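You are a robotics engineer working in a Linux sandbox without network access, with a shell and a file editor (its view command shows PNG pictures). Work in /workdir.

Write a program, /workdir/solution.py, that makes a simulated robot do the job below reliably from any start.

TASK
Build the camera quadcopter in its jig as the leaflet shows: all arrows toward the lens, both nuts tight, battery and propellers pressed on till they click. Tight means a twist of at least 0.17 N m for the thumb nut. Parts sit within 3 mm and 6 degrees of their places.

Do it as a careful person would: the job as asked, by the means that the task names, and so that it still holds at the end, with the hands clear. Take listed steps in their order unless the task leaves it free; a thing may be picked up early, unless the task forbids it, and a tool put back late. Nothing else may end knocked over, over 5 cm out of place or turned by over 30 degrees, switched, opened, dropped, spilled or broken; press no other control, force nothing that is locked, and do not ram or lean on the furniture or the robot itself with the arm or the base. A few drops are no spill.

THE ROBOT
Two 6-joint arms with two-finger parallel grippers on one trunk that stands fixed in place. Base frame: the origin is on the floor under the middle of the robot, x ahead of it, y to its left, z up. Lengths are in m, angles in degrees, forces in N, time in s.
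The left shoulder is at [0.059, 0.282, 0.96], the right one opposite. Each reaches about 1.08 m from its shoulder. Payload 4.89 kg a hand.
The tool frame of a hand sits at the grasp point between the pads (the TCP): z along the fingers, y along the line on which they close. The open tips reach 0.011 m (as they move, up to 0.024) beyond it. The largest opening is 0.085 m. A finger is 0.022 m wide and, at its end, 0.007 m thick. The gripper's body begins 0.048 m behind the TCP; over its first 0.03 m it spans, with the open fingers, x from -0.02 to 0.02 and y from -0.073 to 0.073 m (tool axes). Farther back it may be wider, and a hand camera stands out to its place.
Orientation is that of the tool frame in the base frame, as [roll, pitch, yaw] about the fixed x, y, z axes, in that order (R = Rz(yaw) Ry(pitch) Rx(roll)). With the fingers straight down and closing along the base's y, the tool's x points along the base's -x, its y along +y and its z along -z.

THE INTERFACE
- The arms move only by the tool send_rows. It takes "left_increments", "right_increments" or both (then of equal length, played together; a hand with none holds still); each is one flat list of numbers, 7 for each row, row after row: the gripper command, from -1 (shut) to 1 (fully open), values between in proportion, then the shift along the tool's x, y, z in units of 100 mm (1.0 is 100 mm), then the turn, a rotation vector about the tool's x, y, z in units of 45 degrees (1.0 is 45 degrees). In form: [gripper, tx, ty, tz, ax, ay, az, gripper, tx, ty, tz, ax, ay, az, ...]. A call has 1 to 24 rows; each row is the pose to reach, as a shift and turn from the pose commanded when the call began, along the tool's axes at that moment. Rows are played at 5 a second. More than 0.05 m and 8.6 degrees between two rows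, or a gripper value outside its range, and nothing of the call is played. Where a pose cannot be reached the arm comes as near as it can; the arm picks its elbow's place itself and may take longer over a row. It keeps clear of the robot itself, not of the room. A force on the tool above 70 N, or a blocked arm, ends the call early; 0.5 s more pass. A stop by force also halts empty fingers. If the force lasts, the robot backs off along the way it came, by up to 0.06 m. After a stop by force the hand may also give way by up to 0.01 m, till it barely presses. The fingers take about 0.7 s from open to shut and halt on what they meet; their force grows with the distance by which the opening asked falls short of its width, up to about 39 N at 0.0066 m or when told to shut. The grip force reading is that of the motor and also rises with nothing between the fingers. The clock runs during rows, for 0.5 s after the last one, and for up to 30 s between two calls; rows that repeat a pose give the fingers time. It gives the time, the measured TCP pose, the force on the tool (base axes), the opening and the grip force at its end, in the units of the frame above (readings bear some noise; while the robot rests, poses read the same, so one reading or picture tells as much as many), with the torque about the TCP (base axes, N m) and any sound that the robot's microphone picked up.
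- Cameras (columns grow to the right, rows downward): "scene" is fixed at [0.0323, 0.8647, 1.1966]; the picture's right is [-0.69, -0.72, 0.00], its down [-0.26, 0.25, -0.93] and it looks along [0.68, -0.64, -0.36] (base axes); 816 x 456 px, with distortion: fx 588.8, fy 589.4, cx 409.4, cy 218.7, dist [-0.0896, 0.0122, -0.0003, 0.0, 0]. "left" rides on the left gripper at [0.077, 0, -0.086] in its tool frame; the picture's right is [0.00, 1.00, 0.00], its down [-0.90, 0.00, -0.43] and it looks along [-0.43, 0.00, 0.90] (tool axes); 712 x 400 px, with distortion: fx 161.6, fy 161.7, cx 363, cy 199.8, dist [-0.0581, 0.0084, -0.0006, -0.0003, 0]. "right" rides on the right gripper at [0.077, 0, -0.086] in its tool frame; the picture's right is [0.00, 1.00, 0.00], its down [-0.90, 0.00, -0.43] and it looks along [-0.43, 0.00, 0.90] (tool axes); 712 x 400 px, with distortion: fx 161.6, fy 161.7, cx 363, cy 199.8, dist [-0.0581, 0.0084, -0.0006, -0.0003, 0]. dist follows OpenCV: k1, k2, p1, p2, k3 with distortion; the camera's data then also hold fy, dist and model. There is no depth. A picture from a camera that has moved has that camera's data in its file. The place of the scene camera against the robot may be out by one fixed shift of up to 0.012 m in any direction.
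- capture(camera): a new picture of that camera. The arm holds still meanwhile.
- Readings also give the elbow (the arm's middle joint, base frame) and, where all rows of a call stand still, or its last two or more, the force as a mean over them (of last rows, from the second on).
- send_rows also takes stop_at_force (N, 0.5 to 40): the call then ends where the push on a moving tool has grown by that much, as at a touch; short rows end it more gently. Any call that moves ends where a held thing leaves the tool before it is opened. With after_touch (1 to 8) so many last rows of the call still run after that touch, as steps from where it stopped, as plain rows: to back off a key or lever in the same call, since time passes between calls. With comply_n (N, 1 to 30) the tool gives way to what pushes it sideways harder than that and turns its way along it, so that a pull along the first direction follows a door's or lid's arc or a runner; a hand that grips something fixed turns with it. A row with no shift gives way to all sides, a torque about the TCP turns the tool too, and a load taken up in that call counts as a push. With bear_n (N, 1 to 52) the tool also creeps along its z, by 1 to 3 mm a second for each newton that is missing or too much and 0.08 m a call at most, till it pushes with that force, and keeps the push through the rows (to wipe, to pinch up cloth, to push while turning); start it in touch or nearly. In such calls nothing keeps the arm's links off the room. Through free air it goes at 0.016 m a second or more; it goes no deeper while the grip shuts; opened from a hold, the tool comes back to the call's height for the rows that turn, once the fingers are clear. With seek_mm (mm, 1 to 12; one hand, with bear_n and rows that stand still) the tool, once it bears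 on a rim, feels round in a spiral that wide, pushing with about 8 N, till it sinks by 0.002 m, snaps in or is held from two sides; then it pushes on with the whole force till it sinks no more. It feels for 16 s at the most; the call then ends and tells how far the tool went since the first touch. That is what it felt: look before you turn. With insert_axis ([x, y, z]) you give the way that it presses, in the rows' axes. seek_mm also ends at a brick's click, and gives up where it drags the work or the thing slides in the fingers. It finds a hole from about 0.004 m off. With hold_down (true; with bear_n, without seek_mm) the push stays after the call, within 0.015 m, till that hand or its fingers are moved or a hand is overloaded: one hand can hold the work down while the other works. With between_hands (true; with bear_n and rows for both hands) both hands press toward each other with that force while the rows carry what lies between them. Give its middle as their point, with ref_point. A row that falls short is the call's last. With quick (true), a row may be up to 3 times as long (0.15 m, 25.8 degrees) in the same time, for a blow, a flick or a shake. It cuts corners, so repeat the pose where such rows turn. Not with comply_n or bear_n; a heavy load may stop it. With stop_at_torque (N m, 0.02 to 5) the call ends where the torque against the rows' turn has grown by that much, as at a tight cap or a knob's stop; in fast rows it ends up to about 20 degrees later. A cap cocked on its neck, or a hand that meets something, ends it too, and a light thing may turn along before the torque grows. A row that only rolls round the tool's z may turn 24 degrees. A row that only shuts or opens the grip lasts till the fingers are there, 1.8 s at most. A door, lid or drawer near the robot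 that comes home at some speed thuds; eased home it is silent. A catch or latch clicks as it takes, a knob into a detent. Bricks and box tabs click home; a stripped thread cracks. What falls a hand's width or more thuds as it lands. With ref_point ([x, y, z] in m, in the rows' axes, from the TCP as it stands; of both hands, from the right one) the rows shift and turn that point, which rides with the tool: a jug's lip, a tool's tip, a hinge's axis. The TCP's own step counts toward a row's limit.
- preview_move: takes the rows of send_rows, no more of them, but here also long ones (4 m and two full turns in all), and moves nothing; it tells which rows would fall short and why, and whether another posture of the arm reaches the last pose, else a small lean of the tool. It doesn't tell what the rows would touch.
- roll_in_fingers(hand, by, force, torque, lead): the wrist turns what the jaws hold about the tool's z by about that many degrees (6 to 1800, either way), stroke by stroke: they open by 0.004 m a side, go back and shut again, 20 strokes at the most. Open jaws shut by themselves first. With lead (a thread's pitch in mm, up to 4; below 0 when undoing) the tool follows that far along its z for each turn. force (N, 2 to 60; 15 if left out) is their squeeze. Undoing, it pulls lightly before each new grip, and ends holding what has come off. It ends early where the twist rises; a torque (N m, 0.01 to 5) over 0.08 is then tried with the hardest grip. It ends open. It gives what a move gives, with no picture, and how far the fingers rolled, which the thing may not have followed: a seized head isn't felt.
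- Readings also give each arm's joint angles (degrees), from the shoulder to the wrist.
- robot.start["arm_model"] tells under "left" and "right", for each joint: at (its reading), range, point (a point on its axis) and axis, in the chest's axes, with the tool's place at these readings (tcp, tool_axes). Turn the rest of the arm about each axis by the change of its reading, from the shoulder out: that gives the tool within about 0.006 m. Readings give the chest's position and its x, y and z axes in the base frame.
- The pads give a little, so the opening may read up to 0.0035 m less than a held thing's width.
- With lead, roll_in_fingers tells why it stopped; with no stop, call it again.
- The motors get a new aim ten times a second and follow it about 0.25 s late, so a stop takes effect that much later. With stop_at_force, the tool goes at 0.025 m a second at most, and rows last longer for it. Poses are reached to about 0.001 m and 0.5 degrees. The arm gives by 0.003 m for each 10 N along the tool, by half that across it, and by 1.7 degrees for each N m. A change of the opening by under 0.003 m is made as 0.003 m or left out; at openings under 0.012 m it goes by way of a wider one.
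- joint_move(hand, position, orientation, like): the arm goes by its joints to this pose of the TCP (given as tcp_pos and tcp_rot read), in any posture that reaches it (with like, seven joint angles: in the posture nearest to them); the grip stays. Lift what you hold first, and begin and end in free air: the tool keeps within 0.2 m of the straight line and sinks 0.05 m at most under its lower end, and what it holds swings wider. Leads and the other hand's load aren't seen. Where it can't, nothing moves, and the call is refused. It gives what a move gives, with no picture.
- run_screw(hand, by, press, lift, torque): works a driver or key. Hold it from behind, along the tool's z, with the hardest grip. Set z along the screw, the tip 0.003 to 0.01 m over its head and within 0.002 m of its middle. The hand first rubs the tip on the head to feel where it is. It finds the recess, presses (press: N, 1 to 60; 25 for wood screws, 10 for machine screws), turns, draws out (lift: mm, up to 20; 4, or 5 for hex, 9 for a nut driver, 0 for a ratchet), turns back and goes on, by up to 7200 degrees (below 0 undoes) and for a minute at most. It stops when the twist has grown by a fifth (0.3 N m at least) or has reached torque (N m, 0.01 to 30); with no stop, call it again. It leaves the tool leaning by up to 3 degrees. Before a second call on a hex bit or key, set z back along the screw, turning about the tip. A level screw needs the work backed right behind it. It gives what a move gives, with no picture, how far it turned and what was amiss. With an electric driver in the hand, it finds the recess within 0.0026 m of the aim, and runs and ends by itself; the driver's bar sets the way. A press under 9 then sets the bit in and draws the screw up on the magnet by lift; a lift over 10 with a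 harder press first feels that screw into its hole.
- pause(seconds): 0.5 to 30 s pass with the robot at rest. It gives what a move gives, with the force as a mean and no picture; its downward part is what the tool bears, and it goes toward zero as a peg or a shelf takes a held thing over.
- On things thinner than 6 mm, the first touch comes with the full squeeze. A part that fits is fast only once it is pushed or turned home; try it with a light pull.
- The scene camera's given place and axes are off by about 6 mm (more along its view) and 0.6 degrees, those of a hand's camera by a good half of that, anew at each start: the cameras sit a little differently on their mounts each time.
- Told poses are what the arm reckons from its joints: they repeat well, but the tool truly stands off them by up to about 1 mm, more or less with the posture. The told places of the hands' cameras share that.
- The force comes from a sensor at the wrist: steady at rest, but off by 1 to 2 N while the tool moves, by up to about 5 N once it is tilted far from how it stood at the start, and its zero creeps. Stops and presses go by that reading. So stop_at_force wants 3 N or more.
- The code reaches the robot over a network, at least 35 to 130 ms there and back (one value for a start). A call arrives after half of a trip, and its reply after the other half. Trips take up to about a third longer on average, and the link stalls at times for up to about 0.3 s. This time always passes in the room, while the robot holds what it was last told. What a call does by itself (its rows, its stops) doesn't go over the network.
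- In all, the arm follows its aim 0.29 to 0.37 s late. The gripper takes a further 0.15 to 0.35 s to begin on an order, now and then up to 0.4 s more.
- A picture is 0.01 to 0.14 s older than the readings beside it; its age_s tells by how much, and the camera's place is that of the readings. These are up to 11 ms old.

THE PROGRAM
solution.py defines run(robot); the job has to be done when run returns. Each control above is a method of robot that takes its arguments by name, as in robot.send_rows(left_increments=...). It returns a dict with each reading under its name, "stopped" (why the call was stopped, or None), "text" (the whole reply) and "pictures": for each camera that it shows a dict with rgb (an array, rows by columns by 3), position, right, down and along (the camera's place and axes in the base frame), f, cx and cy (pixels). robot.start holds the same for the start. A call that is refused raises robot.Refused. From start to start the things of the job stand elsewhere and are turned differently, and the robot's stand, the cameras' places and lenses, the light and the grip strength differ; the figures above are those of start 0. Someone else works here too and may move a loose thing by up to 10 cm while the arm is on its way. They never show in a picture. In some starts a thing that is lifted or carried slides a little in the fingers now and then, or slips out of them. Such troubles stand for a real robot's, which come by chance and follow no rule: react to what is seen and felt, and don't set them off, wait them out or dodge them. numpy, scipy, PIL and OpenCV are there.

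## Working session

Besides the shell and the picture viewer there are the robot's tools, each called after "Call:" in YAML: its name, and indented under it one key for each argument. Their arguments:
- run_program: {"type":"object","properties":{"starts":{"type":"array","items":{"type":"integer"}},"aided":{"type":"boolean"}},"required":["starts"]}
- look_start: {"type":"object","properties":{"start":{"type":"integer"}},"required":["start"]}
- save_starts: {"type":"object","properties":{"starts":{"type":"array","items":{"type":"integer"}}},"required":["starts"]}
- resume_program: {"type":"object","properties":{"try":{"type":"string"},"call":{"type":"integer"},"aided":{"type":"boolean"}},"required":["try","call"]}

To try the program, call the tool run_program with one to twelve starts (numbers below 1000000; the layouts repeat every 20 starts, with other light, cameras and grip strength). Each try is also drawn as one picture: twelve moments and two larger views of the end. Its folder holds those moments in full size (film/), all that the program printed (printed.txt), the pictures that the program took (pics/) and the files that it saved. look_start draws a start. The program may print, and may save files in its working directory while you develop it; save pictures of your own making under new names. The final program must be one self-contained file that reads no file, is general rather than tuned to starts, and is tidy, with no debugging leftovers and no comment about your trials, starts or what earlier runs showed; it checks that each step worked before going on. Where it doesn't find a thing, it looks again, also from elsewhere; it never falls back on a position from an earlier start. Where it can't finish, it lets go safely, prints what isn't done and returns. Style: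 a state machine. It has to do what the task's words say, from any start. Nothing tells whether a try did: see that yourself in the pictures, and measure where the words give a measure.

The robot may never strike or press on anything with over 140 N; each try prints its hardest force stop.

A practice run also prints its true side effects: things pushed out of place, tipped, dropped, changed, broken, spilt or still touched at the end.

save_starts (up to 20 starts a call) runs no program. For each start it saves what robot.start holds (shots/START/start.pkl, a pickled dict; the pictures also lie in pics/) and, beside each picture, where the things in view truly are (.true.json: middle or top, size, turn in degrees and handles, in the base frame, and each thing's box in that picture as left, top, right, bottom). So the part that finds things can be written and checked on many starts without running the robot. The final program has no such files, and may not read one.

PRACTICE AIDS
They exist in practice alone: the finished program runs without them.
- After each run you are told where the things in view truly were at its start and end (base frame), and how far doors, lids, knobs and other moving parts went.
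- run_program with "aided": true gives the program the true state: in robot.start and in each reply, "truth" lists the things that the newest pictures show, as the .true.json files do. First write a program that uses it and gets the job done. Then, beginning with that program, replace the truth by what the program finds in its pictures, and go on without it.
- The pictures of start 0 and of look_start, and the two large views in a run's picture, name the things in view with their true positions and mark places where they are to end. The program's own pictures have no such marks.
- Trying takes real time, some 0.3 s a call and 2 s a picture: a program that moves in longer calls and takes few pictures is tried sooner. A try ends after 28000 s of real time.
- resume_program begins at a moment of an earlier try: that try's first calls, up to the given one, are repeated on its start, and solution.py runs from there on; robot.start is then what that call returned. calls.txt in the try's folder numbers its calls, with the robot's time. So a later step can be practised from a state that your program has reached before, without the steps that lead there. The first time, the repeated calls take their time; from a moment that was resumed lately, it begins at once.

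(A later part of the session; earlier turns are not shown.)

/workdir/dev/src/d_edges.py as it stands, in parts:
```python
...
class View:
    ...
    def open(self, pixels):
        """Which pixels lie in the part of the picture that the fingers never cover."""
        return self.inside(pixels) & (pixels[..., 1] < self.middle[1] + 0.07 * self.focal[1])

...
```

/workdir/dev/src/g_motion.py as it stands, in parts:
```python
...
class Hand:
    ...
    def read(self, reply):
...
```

Call:
run_program:
  starts: [205,206,207,208,209,210,211,212]

```text
start 205: the program ran to its end; ended at 1307 s after 624 calls; force stops 0; side effects: none; picture: runs/038_start205/film.png
truly, at the start (base frame, m): motor arm middle [0.66, 0.301, 0.762], turned 5.0 degrees; motor arm middle [0.62, 0.401, 0.762], turned -169.0 degrees; motor arm middle [0.708, 0.224, 0.762], turned -3.0 degrees; motor arm middle [0.639, 0.569, 0.762], turned -41.0 degrees; clamp plate middle [0.861, -0.064, 0.765], turned -43.0 degrees; speed controller middle [0.642, 0.014, 0.744], turned 31.0 degrees; flight controller middle [0.788, -0.251, 0.744], turned -140.0 degrees; flight camera middle [0.708, -0.065, 0.751], turned -51.0 degrees; spacer sleeve middle [0.769, -0.31, 0.753], turned -49.0 degrees; spacer sleeve middle [0.704, -0.021, 0.753], turned 162.0 degrees; top deck middle [0.827, -0.171, 0.758], turned -92.0 degrees; green propeller middle [0.943, 0.443, 0.746], turned 8.0 degrees; orange propeller middle [0.769, 0.542, 0.746], turned 35.0 degrees; green propeller middle [0.793, 0.324, 0.754], turned -161.0 degrees; orange propeller middle [0.713, 0.41, 0.746], turned 88.0 degrees; thumb nut middle [0.668, -0.4, 0.747], turned 49.0 degrees
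truly, at the end (base frame, m): motor arm middle [0.829, 0.052, 0.78], turned -44.0 degrees; motor arm middle [0.731, 0.051, 0.78], turned -135.0 degrees; motor arm middle [0.73, 0.149, 0.78], turned 135.0 degrees; motor arm middle [0.828, 0.15, 0.78], turned 46.0 degrees; clamp plate middle [0.767, 0.1, 0.78], turned -89.0 degrees; speed controller middle [0.78, 0.1, 0.776], turned -89.0 degrees; flight controller middle [0.78, 0.101, 0.785], turned -89.0 degrees; flight camera middle [0.708, 0.1, 0.783], turned -89.0 degrees; top deck middle [0.771, 0.1, 0.803], turned -90.0 degrees; green propeller middle [0.859, 0.024, 0.794], turned -42.0 degrees; orange propeller middle [0.856, 0.179, 0.794], turned 44.0 degrees; green propeller middle [0.702, 0.178, 0.794], turned 136.0 degrees; orange propeller middle [0.702, 0.023, 0.794], turned 42.0 degrees; thumb nut middle [0.736, 0.1, 0.808], turned -6.0 degrees; thumb nut middle [0.824, 0.1, 0.807], turned 116.0 degrees; yellow battery middle [0.78, 0.1, 0.811], turned 90.0 degrees
The quadcopter is built.
real 1384 cpu 61 seated 18

start 206: the program ran to its end; ended at 1352 s after 694 calls; force stops 0; side effects: none; picture: runs/038_start206/film.png
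truly, at the start (base frame, m): motor arm middle [0.857, 0.037, 0.762], turned 82.0 degrees; motor arm middle [0.67, 0.248, 0.762], turned -13.0 degrees; motor arm middle [0.648, 0.114, 0.762], turned -169.0 degrees; motor arm middle [0.799, 0.451, 0.762], turned 163.0 degrees; clamp plate middle [0.759, -0.344, 0.752], turned -90.0 degrees; speed controller middle [0.653, -0.471, 0.744], turned 136.0 degrees; flight controller middle [0.54, -0.147, 0.744], turned -64.0 degrees; flight camera middle [0.607, -0.032, 0.751], turned 41.0 degrees; spacer sleeve middle [0.504, -0.36, 0.753], turned -78.0 degrees; spacer sleeve middle [0.763, -0.177, 0.757], turned -117.0 degrees; top deck middle [0.76, -0.259, 0.758], turned -84.0 degrees; green propeller middle [0.684, 0.407, 0.746], turned -97.0 degrees; orange propeller middle [0.57, 0.44, 0.746], turned -13.0 degrees; green propeller middle [0.905, 0.287, 0.746], turned -144.0 degrees; orange propeller middle [0.716, 0.186, 0.748], turned 167.0 degrees; thumb nut middle [0.67, -0.495, 0.751], turned 13.0 degrees
truly, at the end (base frame, m): motor arm middle [0.778, 0.049, 0.78], turned 45.0 degrees; motor arm middle [0.779, -0.048, 0.78], turned -44.0 degrees; motor arm middle [0.68, 0.05, 0.78], turned 135.0 degrees; motor arm middle [0.681, -0.049, 0.78], turned -135.0 degrees; clamp plate middle [0.718, 0.001, 0.78], turned -90.0 degrees; speed controller middle [0.73, 0.001, 0.776], turned -90.0 degrees; flight controller middle [0.73, 0.001, 0.785], turned -90.0 degrees; flight camera middle [0.659, 0.001, 0.783], turned -90.0 degrees; spacer sleeve middle [0.774, 0.001, 0.785], turned -40.0 degrees; spacer sleeve middle [0.686, 0.0, 0.785], turned -139.0 degrees; top deck middle [0.72, 0.001, 0.803], turned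 -90.0 degrees; green propeller middle [0.808, -0.076, 0.794], turned 138.0 degrees; orange propeller middle [0.653, -0.078, 0.794], turned 43.0 degrees; green propeller middle [0.652, 0.079, 0.794], turned 136.0 degrees; orange propeller middle [0.807, 0.078, 0.794], turned -137.0 degrees; thumb nut middle [0.686, 0.0, 0.807], turned -105.0 degrees
The quadcopter is built.
real 1519 cpu 79 seated 18

start 207: the program ran to its end; ended at 1415 s after 723 calls; force stops 0; side effects: none; picture: runs/038_start207/film.png
truly, at the start (base frame, m): motor arm middle [0.708, 0.069, 0.762], turned -81.0 degrees; motor arm middle [0.739, 0.236, 0.762], turned 4.0 degrees; motor arm middle [0.744, 0.345, 0.762], turned -12.0 degrees; motor arm middle [0.7, 0.457, 0.762], turned -170.0 degrees; clamp plate middle [0.853, -0.405, 0.758], turned -125.0 degrees; speed controller middle [0.794, -0.396, 0.744], turned 90.0 degrees; flight controller middle [0.984, -0.36, 0.744], turned -72.0 degrees; flight camera middle [0.695, -0.141, 0.751], turned 8.0 degrees; spacer sleeve middle [0.644, -0.263, 0.761], turned 86.0 degrees; spacer sleeve middle [0.804, -0.068, 0.759], turned -117.0 degrees; top deck middle [0.851, -0.25, 0.758], turned -103.0 degrees; green propeller middle [1.002, 0.378, 0.746], turned 48.0 degrees; orange propeller middle [0.774, 0.162, 0.746], turned 4.0 degrees; green propeller middle [0.843, 0.165, 0.747], turned -92.0 degrees; orange propeller middle [0.956, 0.12, 0.746], turned 69.0 degrees; thumb nut middle [0.665, -0.029, 0.747], turned -15.0 degrees
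truly, at the end (base frame, m): motor arm middle [0.879, -0.048, 0.78], turned -44.0 degrees; motor arm middle [0.878, 0.049, 0.78], turned 45.0 degrees; motor arm middle [0.781, 0.049, 0.78], turned 135.0 degrees; motor arm middle [0.781, -0.049, 0.78], turned -135.0 degrees; clamp plate middle [0.817, 0.0, 0.78], turned -90.0 degrees; speed controller middle [0.83, 0.0, 0.776], turned -90.0 degrees; flight controller middle [0.83, 0.0, 0.785], turned -90.0 degrees; flight camera middle [0.759, 0.001, 0.783], turned -91.0 degrees; spacer sleeve middle [0.785, 0.0, 0.785], turned 88.0 degrees; spacer sleeve middle [0.873, 0.001, 0.785], turned -119.0 degrees; top deck middle [0.82, 0.001, 0.803], turned -90.0 degrees; green propeller middle [0.908, -0.076, 0.794], turned -42.0 degrees; orange propeller middle [0.752, -0.078, 0.794], turned 43.0 degrees; green propeller middle [0.752, 0.078, 0.794], turned -43.0 degrees; orange propeller middle [0.907, 0.078, 0.794], turned 42.0 degrees; thumb nut middle [0.874, 0.0, 0.807], turned 175.0 degrees
Setback in aim: the motor arm slipped out of the fingers
The quadcopter is built.
real 1616 cpu 91 seated 18

start 208: the program ran to its end; ended at 1236 s after 581 calls; force stops 0; side effects: none; picture: runs/038_start208/film.png
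truly, at the start (base frame, m): motor arm middle [0.648, 0.296, 0.762], turned -76.0 degrees; motor arm middle [0.545, 0.284, 0.762], turned 4.0 degrees; motor arm middle [0.583, 0.426, 0.762], turned 88.0 degrees; motor arm middle [0.507, 0.128, 0.762], turned 112.0 degrees; clamp plate middle [0.479, -0.088, 0.752], turned -176.0 degrees; speed controller middle [0.811, 0.09, 0.744], turned 64.0 degrees; flight controller middle [0.814, -0.282, 0.744], turned 107.0 degrees; flight camera middle [0.865, -0.066, 0.751], turned 166.0 degrees; spacer sleeve middle [0.474, 0.043, 0.753], turned 117.0 degrees; spacer sleeve middle [0.648, -0.22, 0.753], turned 57.0 degrees; top deck middle [0.714, -0.149, 0.758], turned -92.0 degrees; green propeller middle [0.82, 0.464, 0.754], turned -20.0 degrees; orange propeller middle [0.822, 0.23, 0.746], turned 172.0 degrees; green propeller middle [0.817, 0.303, 0.753], turned 173.0 degrees; orange propeller middle [0.81, 0.562, 0.746], turned 45.0 degrees; thumb nut middle [0.647, -0.286, 0.747], turned -100.0 degrees
truly, at the end (base frame, m): motor arm middle [0.729, 0.149, 0.78], turned 45.0 degrees; motor arm middle [0.631, 0.051, 0.78], turned -135.0 degrees; motor arm middle [0.729, 0.051, 0.78], turned -44.0 degrees; motor arm middle [0.631, 0.149, 0.78], turned 135.0 degrees; clamp plate middle [0.667, 0.1, 0.78], turned -90.0 degrees; speed controller middle [0.679, 0.101, 0.776], turned -90.0 degrees; flight controller middle [0.679, 0.101, 0.785], turned -90.0 degrees; flight camera middle [0.609, 0.1, 0.783], turned -90.0 degrees; top deck middle [0.67, 0.101, 0.803], turned -91.0 degrees; green propeller middle [0.758, 0.023, 0.794], turned -42.0 degrees; orange propeller middle [0.602, 0.022, 0.794], turned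 -138.0 degrees; green propeller middle [0.602, 0.178, 0.794], turned 137.0 degrees; orange propeller middle [0.757, 0.177, 0.794], turned 43.0 degrees; thumb nut middle [0.724, 0.1, 0.807], turned 110.0 degrees; thumb nut middle [0.636, 0.1, 0.808], turned 98.0 degrees; yellow battery middle [0.679, 0.1, 0.811], turned 90.0 degrees
The quadcopter is built.
real 1382 cpu 56 seated 18

start 209: the program ran to its end; ended at 1272 s after 657 calls; force stops 0; side effects: none; picture: runs/038_start209/film.png
truly, at the start (base frame, m): motor arm middle [0.466, 0.006, 0.762], turned 95.0 degrees; motor arm middle [0.567, 0.218, 0.762], turned -175.0 degrees; motor arm middle [0.685, 0.39, 0.762], turned 21.0 degrees; motor arm middle [0.553, 0.319, 0.762], turned -4.0 degrees; clamp plate middle [0.711, -0.429, 0.752], turned -30.0 degrees; speed controller middle [0.855, -0.323, 0.744], turned -84.0 degrees; flight controller middle [0.498, -0.206, 0.744], turned -85.0 degrees; flight camera middle [0.612, 0.14, 0.751], turned -155.0 degrees; spacer sleeve middle [0.69, -0.212, 0.757], turned 31.0 degrees; spacer sleeve middle [0.768, -0.133, 0.753], turned -94.0 degrees; top deck middle [0.676, -0.312, 0.758], turned -90.0 degrees; green propeller middle [0.816, 0.271, 0.746], turned 69.0 degrees; orange propeller middle [0.592, 0.026, 0.752], turned 31.0 degrees; green propeller middle [0.743, 0.03, 0.748], turned -121.0 degrees; orange propeller middle [0.467, 0.27, 0.746], turned 179.0 degrees; thumb nut middle [0.552, -0.292, 0.751], turned -27.0 degrees
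truly, at the end (base frame, m): motor arm middle [0.581, -0.001, 0.78], turned 134.0 degrees; motor arm middle [0.58, -0.099, 0.78], turned -136.0 degrees; motor arm middle [0.679, -0.002, 0.78], turned 44.0 degrees; motor arm middle [0.678, -0.099, 0.78], turned -45.0 degrees; clamp plate middle [0.617, -0.05, 0.78], turned -90.0 degrees; speed controller middle [0.63, -0.05, 0.776], turned -91.0 degrees; flight controller middle [0.63, -0.05, 0.785], turned -90.0 degrees; flight camera middle [0.558, -0.049, 0.783], turned -90.0 degrees; spacer sleeve middle [0.586, -0.05, 0.785], turned 27.0 degrees; spacer sleeve middle [0.673, -0.05, 0.784], turned -81.0 degrees; top deck middle [0.62, -0.05, 0.803], turned -90.0 degrees; green propeller middle [0.553, 0.028, 0.794], turned -44.0 degrees; orange propeller middle [0.708, 0.027, 0.794], turned 43.0 degrees; green propeller middle [0.707, -0.128, 0.794], turned 137.0 degrees; orange propeller middle [0.551, -0.127, 0.794], turned -137.0 degrees; thumb nut middle [0.586, -0.05, 0.808], turned -110.0 degrees
The quadcopter is built.
real 1414 cpu 63 seated 18

start 210: the program ran to its end; ended at 1283 s after 596 calls; force stops 0; side effects: none; picture: runs/038_start210/film.png
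truly, at the start (base frame, m): motor arm middle [0.521, 0.035, 0.762], turned 12.0 degrees; motor arm middle [0.547, 0.287, 0.762], turned 28.0 degrees; motor arm middle [0.529, 0.412, 0.762], turned 7.0 degrees; motor arm middle [0.65, 0.486, 0.762], turned 75.0 degrees; clamp plate middle [0.737, -0.273, 0.752], turned 18.0 degrees; speed controller middle [0.567, -0.366, 0.744], turned -32.0 degrees; flight controller middle [0.889, -0.179, 0.744], turned -69.0 degrees; flight camera middle [0.547, 0.195, 0.751], turned -169.0 degrees; spacer sleeve middle [0.561, -0.35, 0.762], turned 22.0 degrees; spacer sleeve middle [0.626, -0.053, 0.753], turned -84.0 degrees; top deck middle [0.726, -0.162, 0.758], turned -90.0 degrees; green propeller middle [0.764, 0.534, 0.746], turned 107.0 degrees; orange propeller middle [0.689, 0.209, 0.748], turned -164.0 degrees; green propeller middle [0.797, 0.349, 0.749], turned 10.0 degrees; orange propeller middle [0.727, -0.024, 0.749], turned 107.0 degrees; thumb nut middle [0.502, -0.047, 0.747], turned 142.0 degrees
truly, at the end (base frame, m): motor arm middle [0.728, 0.149, 0.78], turned 45.0 degrees; motor arm middle [0.728, 0.051, 0.78], turned -45.0 degrees; motor arm middle [0.63, 0.052, 0.78], turned -136.0 degrees; motor arm middle [0.631, 0.15, 0.78], turned 135.0 degrees; clamp plate middle [0.668, 0.101, 0.78], turned -90.0 degrees; speed controller middle [0.68, 0.101, 0.776], turned -90.0 degrees; flight controller middle [0.68, 0.101, 0.785], turned -90.0 degrees; flight camera middle [0.609, 0.101, 0.783], turned -91.0 degrees; spacer sleeve middle [0.635, 0.101, 0.785], turned 73.0 degrees; top deck middle [0.671, 0.101, 0.803], turned -90.0 degrees; orange propeller middle [0.601, 0.024, 0.794], turned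 -138.0 degrees; green propeller middle [0.603, 0.179, 0.794], turned -44.0 degrees; orange propeller middle [0.757, 0.178, 0.794], turned -137.0 degrees; thumb nut middle [0.636, 0.1, 0.808], turned 68.0 degrees; yellow battery middle [0.68, 0.101, 0.811], turned 90.0 degrees
The quadcopter is built.
real 1408 cpu 59 seated 18

start 211: the program ran to its end; ended at 1388 s after 688 calls; force stops 0; side effects: none; picture: runs/038_start211/film.png
truly, at the start (base frame, m): motor arm middle [0.675, 0.07, 0.762], turned -106.0 degrees; motor arm middle [0.686, 0.175, 0.762], turned -1.0 degrees; motor arm middle [0.664, 0.389, 0.762], turned -154.0 degrees; motor arm middle [0.952, 0.424, 0.762], turned -115.0 degrees; clamp plate middle [0.836, -0.498, 0.752], turned -98.0 degrees; speed controller middle [0.614, -0.418, 0.744], turned -82.0 degrees; flight controller middle [0.803, -0.372, 0.744], turned -2.0 degrees; flight camera middle [0.93, -0.372, 0.751], turned 62.0 degrees; spacer sleeve middle [0.718, -0.502, 0.753], turned -55.0 degrees; spacer sleeve middle [0.765, -0.158, 0.75], turned -47.0 degrees; top deck middle [0.819, -0.299, 0.758], turned -90.0 degrees; green propeller middle [0.81, 0.243, 0.754], turned -49.0 degrees; orange propeller middle [0.663, 0.289, 0.746], turned -32.0 degrees; green propeller middle [0.921, -0.052, 0.746], turned 91.0 degrees; orange propeller middle [0.8, 0.06, 0.748], turned 129.0 degrees; thumb nut middle [0.616, -0.349, 0.755], turned 118.0 degrees
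truly, at the end (base frame, m): motor arm middle [0.731, 0.0, 0.78], turned 135.0 degrees; motor arm middle [0.829, -0.098, 0.78], turned -44.0 degrees; motor arm middle [0.731, -0.098, 0.78], turned -136.0 degrees; motor arm middle [0.828, -0.001, 0.78], turned 45.0 degrees; clamp plate middle [0.768, -0.05, 0.78], turned -90.0 degrees; speed controller middle [0.78, -0.05, 0.776], turned -90.0 degrees; flight controller middle [0.78, -0.05, 0.785], turned -90.0 degrees; flight camera middle [0.71, -0.05, 0.783], turned -90.0 degrees; top deck middle [0.771, -0.049, 0.803], turned -90.0 degrees; green propeller middle [0.702, 0.029, 0.794], turned -43.0 degrees; orange propeller middle [0.857, 0.028, 0.794], turned 43.0 degrees; green propeller middle [0.858, -0.127, 0.794], turned -42.0 degrees; orange propeller middle [0.701, -0.127, 0.794], turned 42.0 degrees; thumb nut middle [0.736, -0.05, 0.807], turned -15.0 degrees; thumb nut middle [0.824, -0.05, 0.808], turned 37.0 degrees; yellow battery middle [0.78, -0.049, 0.811], turned -90.0 degrees
The quadcopter is built.
real 1492 cpu 87 seated 18

start 212: the program ran to its end; ended at 1300 s after 626 calls; force stops 0; side effects: none; picture: runs/038_start212/film.png
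truly, at the start (base frame, m): motor arm middle [0.627, 0.157, 0.762], turned -30.0 degrees; motor arm middle [0.582, 0.255, 0.762], turned -23.0 degrees; motor arm middle [0.935, 0.33, 0.762], turned 68.0 degrees; motor arm middle [0.616, 0.341, 0.762], turned 163.0 degrees; clamp plate middle [0.713, -0.161, 0.762], turned -93.0 degrees; speed controller middle [0.634, -0.469, 0.744], turned 174.0 degrees; flight controller middle [0.554, -0.473, 0.744], turned -58.0 degrees; flight camera middle [0.745, -0.362, 0.751], turned 36.0 degrees; spacer sleeve middle [0.558, -0.14, 0.753], turned -24.0 degrees; spacer sleeve middle [0.817, -0.42, 0.753], turned 49.0 degrees; top deck middle [0.777, -0.255, 0.758], turned -95.0 degrees; green propeller middle [0.738, 0.399, 0.747], turned 65.0 degrees; orange propeller middle [0.767, 0.131, 0.746], turned 12.0 degrees; green propeller middle [0.566, 0.464, 0.746], turned -107.0 degrees; orange propeller middle [0.788, 0.245, 0.754], turned -140.0 degrees; thumb nut middle [0.866, -0.325, 0.747], turned 180.0 degrees
truly, at the end (base frame, m): motor arm middle [0.779, -0.048, 0.78], turned -44.0 degrees; motor arm middle [0.779, 0.049, 0.78], turned 45.0 degrees; motor arm middle [0.68, 0.049, 0.78], turned 135.0 degrees; motor arm middle [0.68, -0.049, 0.78], turned -135.0 degrees; clamp plate middle [0.718, 0.001, 0.78], turned -90.0 degrees; flight controller middle [0.73, 0.001, 0.785], turned -90.0 degrees; flight camera middle [0.66, 0.001, 0.783], turned -90.0 degrees; top deck middle [0.721, 0.001, 0.803], turned -90.0 degrees; green propeller middle [0.651, 0.078, 0.794], turned -42.0 degrees; orange propeller middle [0.652, -0.077, 0.794], turned 42.0 degrees; green propeller middle [0.808, -0.076, 0.794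], turned 138.0 degrees; orange propeller middle [0.807, 0.078, 0.794], turned -137.0 degrees; thumb nut middle [0.774, 0.0, 0.808], turned 109.0 degrees; thumb nut middle [0.686, 0.0, 0.807], turned 136.0 degrees; yellow battery middle [0.73, 0.001, 0.811], turned 90.0 degrees
The quadcopter is built.
real 1466 cpu 65 seated 18
```

```bash
cd /workdir; python dev/sum.py 038 | sed -E 's/\| [0-9]+:[a-z ]+:(REGRIP|relay|seek[^|]*|first[^|]*)//g' | cut -c1-600; grep -l "pop\|Traceback" runs/038*/log.txt; for f in runs/03[78]*/log.txt; do echo -n "$(grep -c snap $f) "; grep "^twists" $f | python -c "
import sys,re
for l in sys.stdin: 
    v=[float(x) for x in re.findall(r'-?\d+\.?\d*(?:e[-+]?\d+)?',l.split('[')[2].split(']')[0])]; print('%d:%.2f'%(len(v),max(v)),end=' ')
print(end='| ')"; done; grep -h "^swing" runs/038_start210/log.txt
```

```text
038_start205 t=1304 calls=623 81:spacer sl:relay    | 599:green pro:tilts [13.  0. 13.  0.] | 605:green pro:tilts [13.  0. 13.  0.]
038_start206 t=1349 calls=693 72::examined thumb nut [ 669.04 -495.65  750.4 ] 44.86 0.62 5 | 127:motor arm:remeas motor q0.49 d1 | 136:motor arm:slide [ 0.02 -0.05 -0.18  0.01  1.39  0.01] px0.8 | 210:thumb nut:tilts [45.  0. 30. 15.] | 216:thumb nut:tilts [44.  0. 29. 15.]  | 226:thumb nut:examined thumb nut [ 618.6  -160.51  746.15] 0.0 0.71 5  | 399:thumb nut:remeas thumb q0.02 d3 | 412:thumb nut:examined thumb nut [545.85  25.58 746.15] 0.0 0.77 5    
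038_start207 t=1410 calls=720 81::examined green propeller [841.76 165.54 747.39] 94.39 0.68 5  | 167:motor arm:!!motor arm slipped out of fingers | 179:motor arm:examined motor arm [879.98  91.55 769.41] 12.06 0.55 5 | 330:flight co:slide [ 0.64 -0.    1.55  0.01 -4.17 -0.03] px1.7  | 568:orange pr:slide [ 0.11 -0.17 -1.83  0.02  0.21 -0.56] px1.3 | 577:orange pr:verify[-0.3, -0.3, 2.4, 0.3, 0.7, 1.0, 0.75, 0.63, 0.75] | 581:orange pr:PRESS    | 672:green pro:tilts [97. 40.  7. 50.] | 678:green pro:tilts [94. 40.  5. 50.]  | 688:green pro:examined green propeller [664.5  140.02 745.57] 0.0 0.
038_start208 t=1230 calls=578 189:clamp pla:seek+32>-0(0.9) 
038_start209 t=1269 calls=656 72::examined thumb nut [ 551.99 -291.77  749.94] 45.15 0.69 5  | 140:green pro:tilts [13.  0. 13.  0.] | 149:green pro:tilts [14.  0. 14.  0.]  | 432:thumb nut:tilts [45.  0. 30. 15.] | 438:thumb nut:tilts [45.  0. 30. 15.]  | 448:thumb nut:examined thumb nut [ 540.23 -208.25  746.32] 0.0 0.75 5 | 551:orange pr:PRESS  
038_start210 t=1280 calls=595 191:clamp pla:seek+33>-1(0.7)  | 294:spacer sl:remeas battery q0.49 d1 | 488:orange pr:tilts [14.  0. 14.  0.] | 494:orange pr:tilts [14.  0. 14.  0.]  | 571:green pro:tilts [17.  0. 17.  0.] | 577:green pro:tilts [17.  0. 17.  0.]
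038_start211 t=1382 calls=685 86::examined spacer sleeve [ 765.21 -158.17  749.71] 72.61 0.64   | 162:motor arm:remeas motor q0.0 d1 | 178:motor arm:examined motor arm [861.36 427.85 761.76] 0.0 0.66 5 | 363:spacer sl:tilts [73.  0. 43. 30.] | 369:spacer sl:tilts [74. 15. 30. 30.]  | 379:spacer sl:examined spacer sleeve [ 608.24 -153.44  752.91] 0.0 0.72 5 | 550:battery f:holdq0.33  
038_start212 t=1297 calls=625 80::examined green propeller [700.8  447.89 745.92] 0.0 0.65 5 | 122:motor arm:slide [ 0.05  0.06 -0.24 -0.01  1.28  0.15] px0.8   
5 8:0.33 13:0.34 | 5 10:0.34 14:0.32 | 5 9:0.37 14:0.27 | 5 5:0.35 14:0.26 | 5 12:0.38 10:0.50 | 5 11:0.36 13:0.35 | 5 10:0.37 14:0.27 | 5 9:0.36 7:0.40 | 5 10:0.34 7:0.36 | 5 7:0.33 14:0.48 | 5 9:0.34 12:0.32 | 5 6:0.32 13:0.33 | 5 9:0.32 12:0.35 | 5 7:0.33 14:0.32 | 5 10:0.34 14:0.28 | 5 10:0.34 14:0.25 | swing [ 0.13 -1.05  0.  ]
swing [-0.53  1.75  0.03]
swing [-0.25  0.97  0.01]
swing [-0.87  0.58 -0.05]
swing [-0.34 -0.12  0.02]
```

View /workdir/runs/038_start210/film.png

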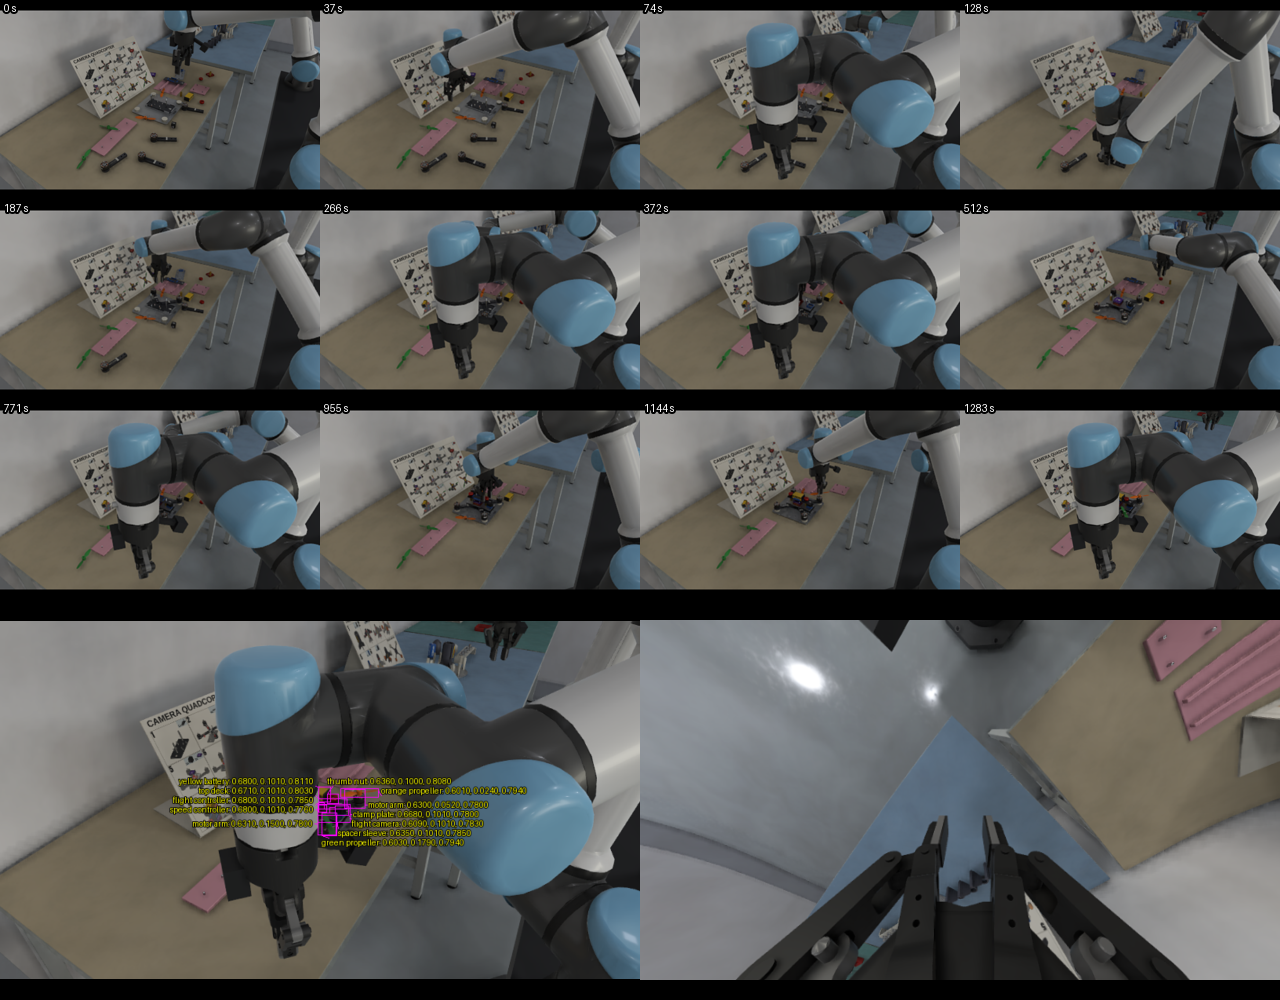

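```bash
cd /workdir && python - <<'E'
import glob,re,numpy as np
for f in sorted(glob.glob('runs/03[78]*/log.txt')):
    t=open(f).read()
    for m in re.finditer(r'twists \[[^\]]*\] \[([^\]]*)\][^\n]*',t):
        v=np.array(m.group(1).split(),float)
        if len(v)>13: print(f[5:17],len(v),' '.join('%.2f'%x for x in v), m.group(0)[-6:])
E
ls runs/038_start210/pics | tail -4; python - <<'E'
import glob,cv2,numpy as np
f=sorted(glob.glob('/workdir/runs/038_start210/pics/*.png'))[-2:]
cv2.imwrite('/tmp/a.png',np.vstack([cv2.resize(cv2.imread(x)[0:300,130:600],None,fx=2,fy=2,interpolation=cv2.INTER_CUBIC) for x in f]))
E
```

```text
037_start198 17 0.09 0.05 0.13 0.18 0.17 0.19 0.21 0.22 0.24 0.24 0.23 0.24 0.32 0.25 0.33 0.28 0.24 ] 29.8
037_start199 17 0.21 0.20 0.23 0.22 0.22 0.24 0.20 0.17 0.12 0.05 0.03 0.22 0.26 0.27 0.27 0.29 0.30 ] 36.8
037_start200 17 0.21 0.23 0.21 0.23 0.24 0.21 0.18 0.13 0.09 0.00 0.15 0.24 0.26 0.24 0.27 0.27 0.39 ] 29.4
037_start203 17 0.19 0.21 0.19 0.21 0.21 0.21 0.23 0.25 0.27 0.26 0.24 0.17 0.09 0.03 0.07 0.29 0.28 ] 37.5
038_start206 15 0.23 0.20 0.23 0.22 0.30 0.27 0.32 0.28 0.29 0.30 0.21 0.10 0.15 0.48 0.51 ] 42.0
038_start210 16 0.20 0.25 0.27 0.27 0.27 0.32 0.30 0.32 0.27 0.23 0.15 0.08 0.12 0.26 0.36 0.36 ] 39.8
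038_start211 16 0.20 0.22 0.23 0.19 0.17 0.18 0.10 0.03 0.16 0.22 0.26 0.28 0.26 0.27 0.37 0.36 ] 27.8
038_start212 17 0.21 0.21 0.21 0.20 0.24 0.22 0.22 0.16 0.11 0.08 0.04 0.21 0.25 0.24 0.27 0.30 0.28 ] 32.6
649_left.json
649_left.png
651_left.json
651_left.png
```

View /tmp/a.png

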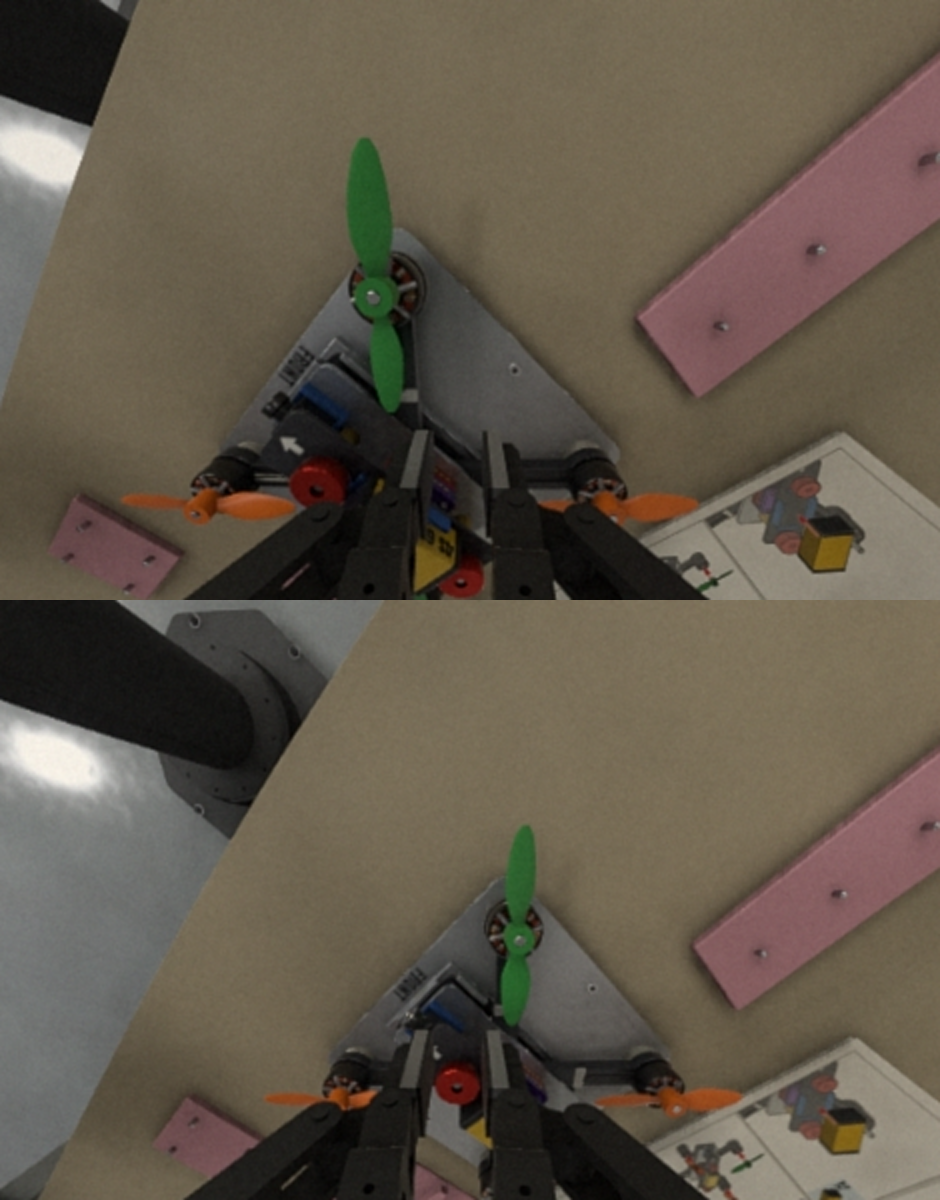

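```bash
cd /workdir && cat dev/exp/twist2.py; ls -d runs/029* runs/030* runs/031* runs/032*; for d in runs/029* runs/030* runs/031*; do echo $d; cut -c1-260 $d/printed.txt | head -14; done
```

```text
def pre(job):
    for step in [s for s in job.steps if s.kind is NUT][::-1]:
        job.reopen(step); job.move = job.planner.staying(step); job.seat = job.move.leaving.pose; job.mount()
        state = job.verify
        while state != job.choose: note('==', state.__name__); state = state()
    raise Done
runs/029_start186
runs/030_start186
runs/031_start186
runs/032_start186
runs/029_start186
-0.044 right 24.0 -0.9:0.09 -2.2:0.05 -3.2:0.02 -4.1:0.00 -5.2:-0.03 -6.3:0.03 -7.1:0.07 -7.9:0.11 -9.0:0.16 -9.7:0.18 -10.8:0.19 -11.6:0.25 -12.7:0.26 -13.5:0.32 -14.6:0.29 -15.7:0.31 -16.5:0.34 -17.6:0.32 -18.7:0.30 -19.7:0.31 -20.4:0.38 -21.6:0.35 -22.7:0.3
0.044 right 24.3 -0.2:0.18 -1.6:0.19 -2.3:0.19 -3.4:0.22 -4.4:0.25 -5.2:0.18 -6.5:0.19 -7.2:0.17 -8.4:0.19 -9.4:0.24 -10.1:0.20 -11.4:0.21 -12.4:0.26 -13.4:0.25 -14.4:0.24 -15.3:0.26 -16.4:0.22 -17.3:0.25 -18.3:0.23 -19.3:0.24 -20.5:0.24 -21.2:0.23 -22.4:0.24 
real 129 cpu 4 seated 13
runs/030_start186
0.044 right 24.3 grip 0.01 F 42.9 roll 3 -4:0.21 -9:0.19 -15:0.22 -20:0.24 -24:0.22 -29:0.23 -34:0.26 -39:0.26 -44:0.28 -49:0.32 -55:0.24 -60:0.15 -65:0.04 -70:0.03 -74:0.34 -79:0.46 -84:0.36 -89:0.27 -95:0.17 -100:0.07 -105:-0.04 -109:0.29 -114:0.54 -119:0.37
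-0.044 right 24.0 grip -0.02 F 42.8 roll 1 -5:-0.07 -9:0.22 -14:0.32 -19:0.36 -24:0.37 -29:0.39 -34:0.38 -39:0.31 -44:0.24 -49:0.16 -55:0.08 -60:-0.07 -64:0.21 -69:0.42 -74:0.33 -79:0.28 -84:0.22 -89:0.11 -95:0.03 -100:0.01 -104:0.27 -109:0.39 -114:0.30 -119:0
real 130 cpu 4 seated 13
runs/031_start186
A thumb nut is on its thread, but does not take up the twist.
Not fitted: thumb nut, battery, orange propeller, green propeller, orange propeller, green propeller
Traceback (most recent call last):
  File "solution.py", line 2636, in run
    if 'pre' in globals(): pre(job)
                           ~~~^^^^^
  File "solution.py", line 2649, in pre
    while state != job.choose: note('==', state.__name__); state = state()
                                          ^^^^^^^^^^^^^^
AttributeError: 'NoneType' object has no attribute '__name__'. Did you mean: '__ne__'?

real 69 cpu 4 seated 12
```

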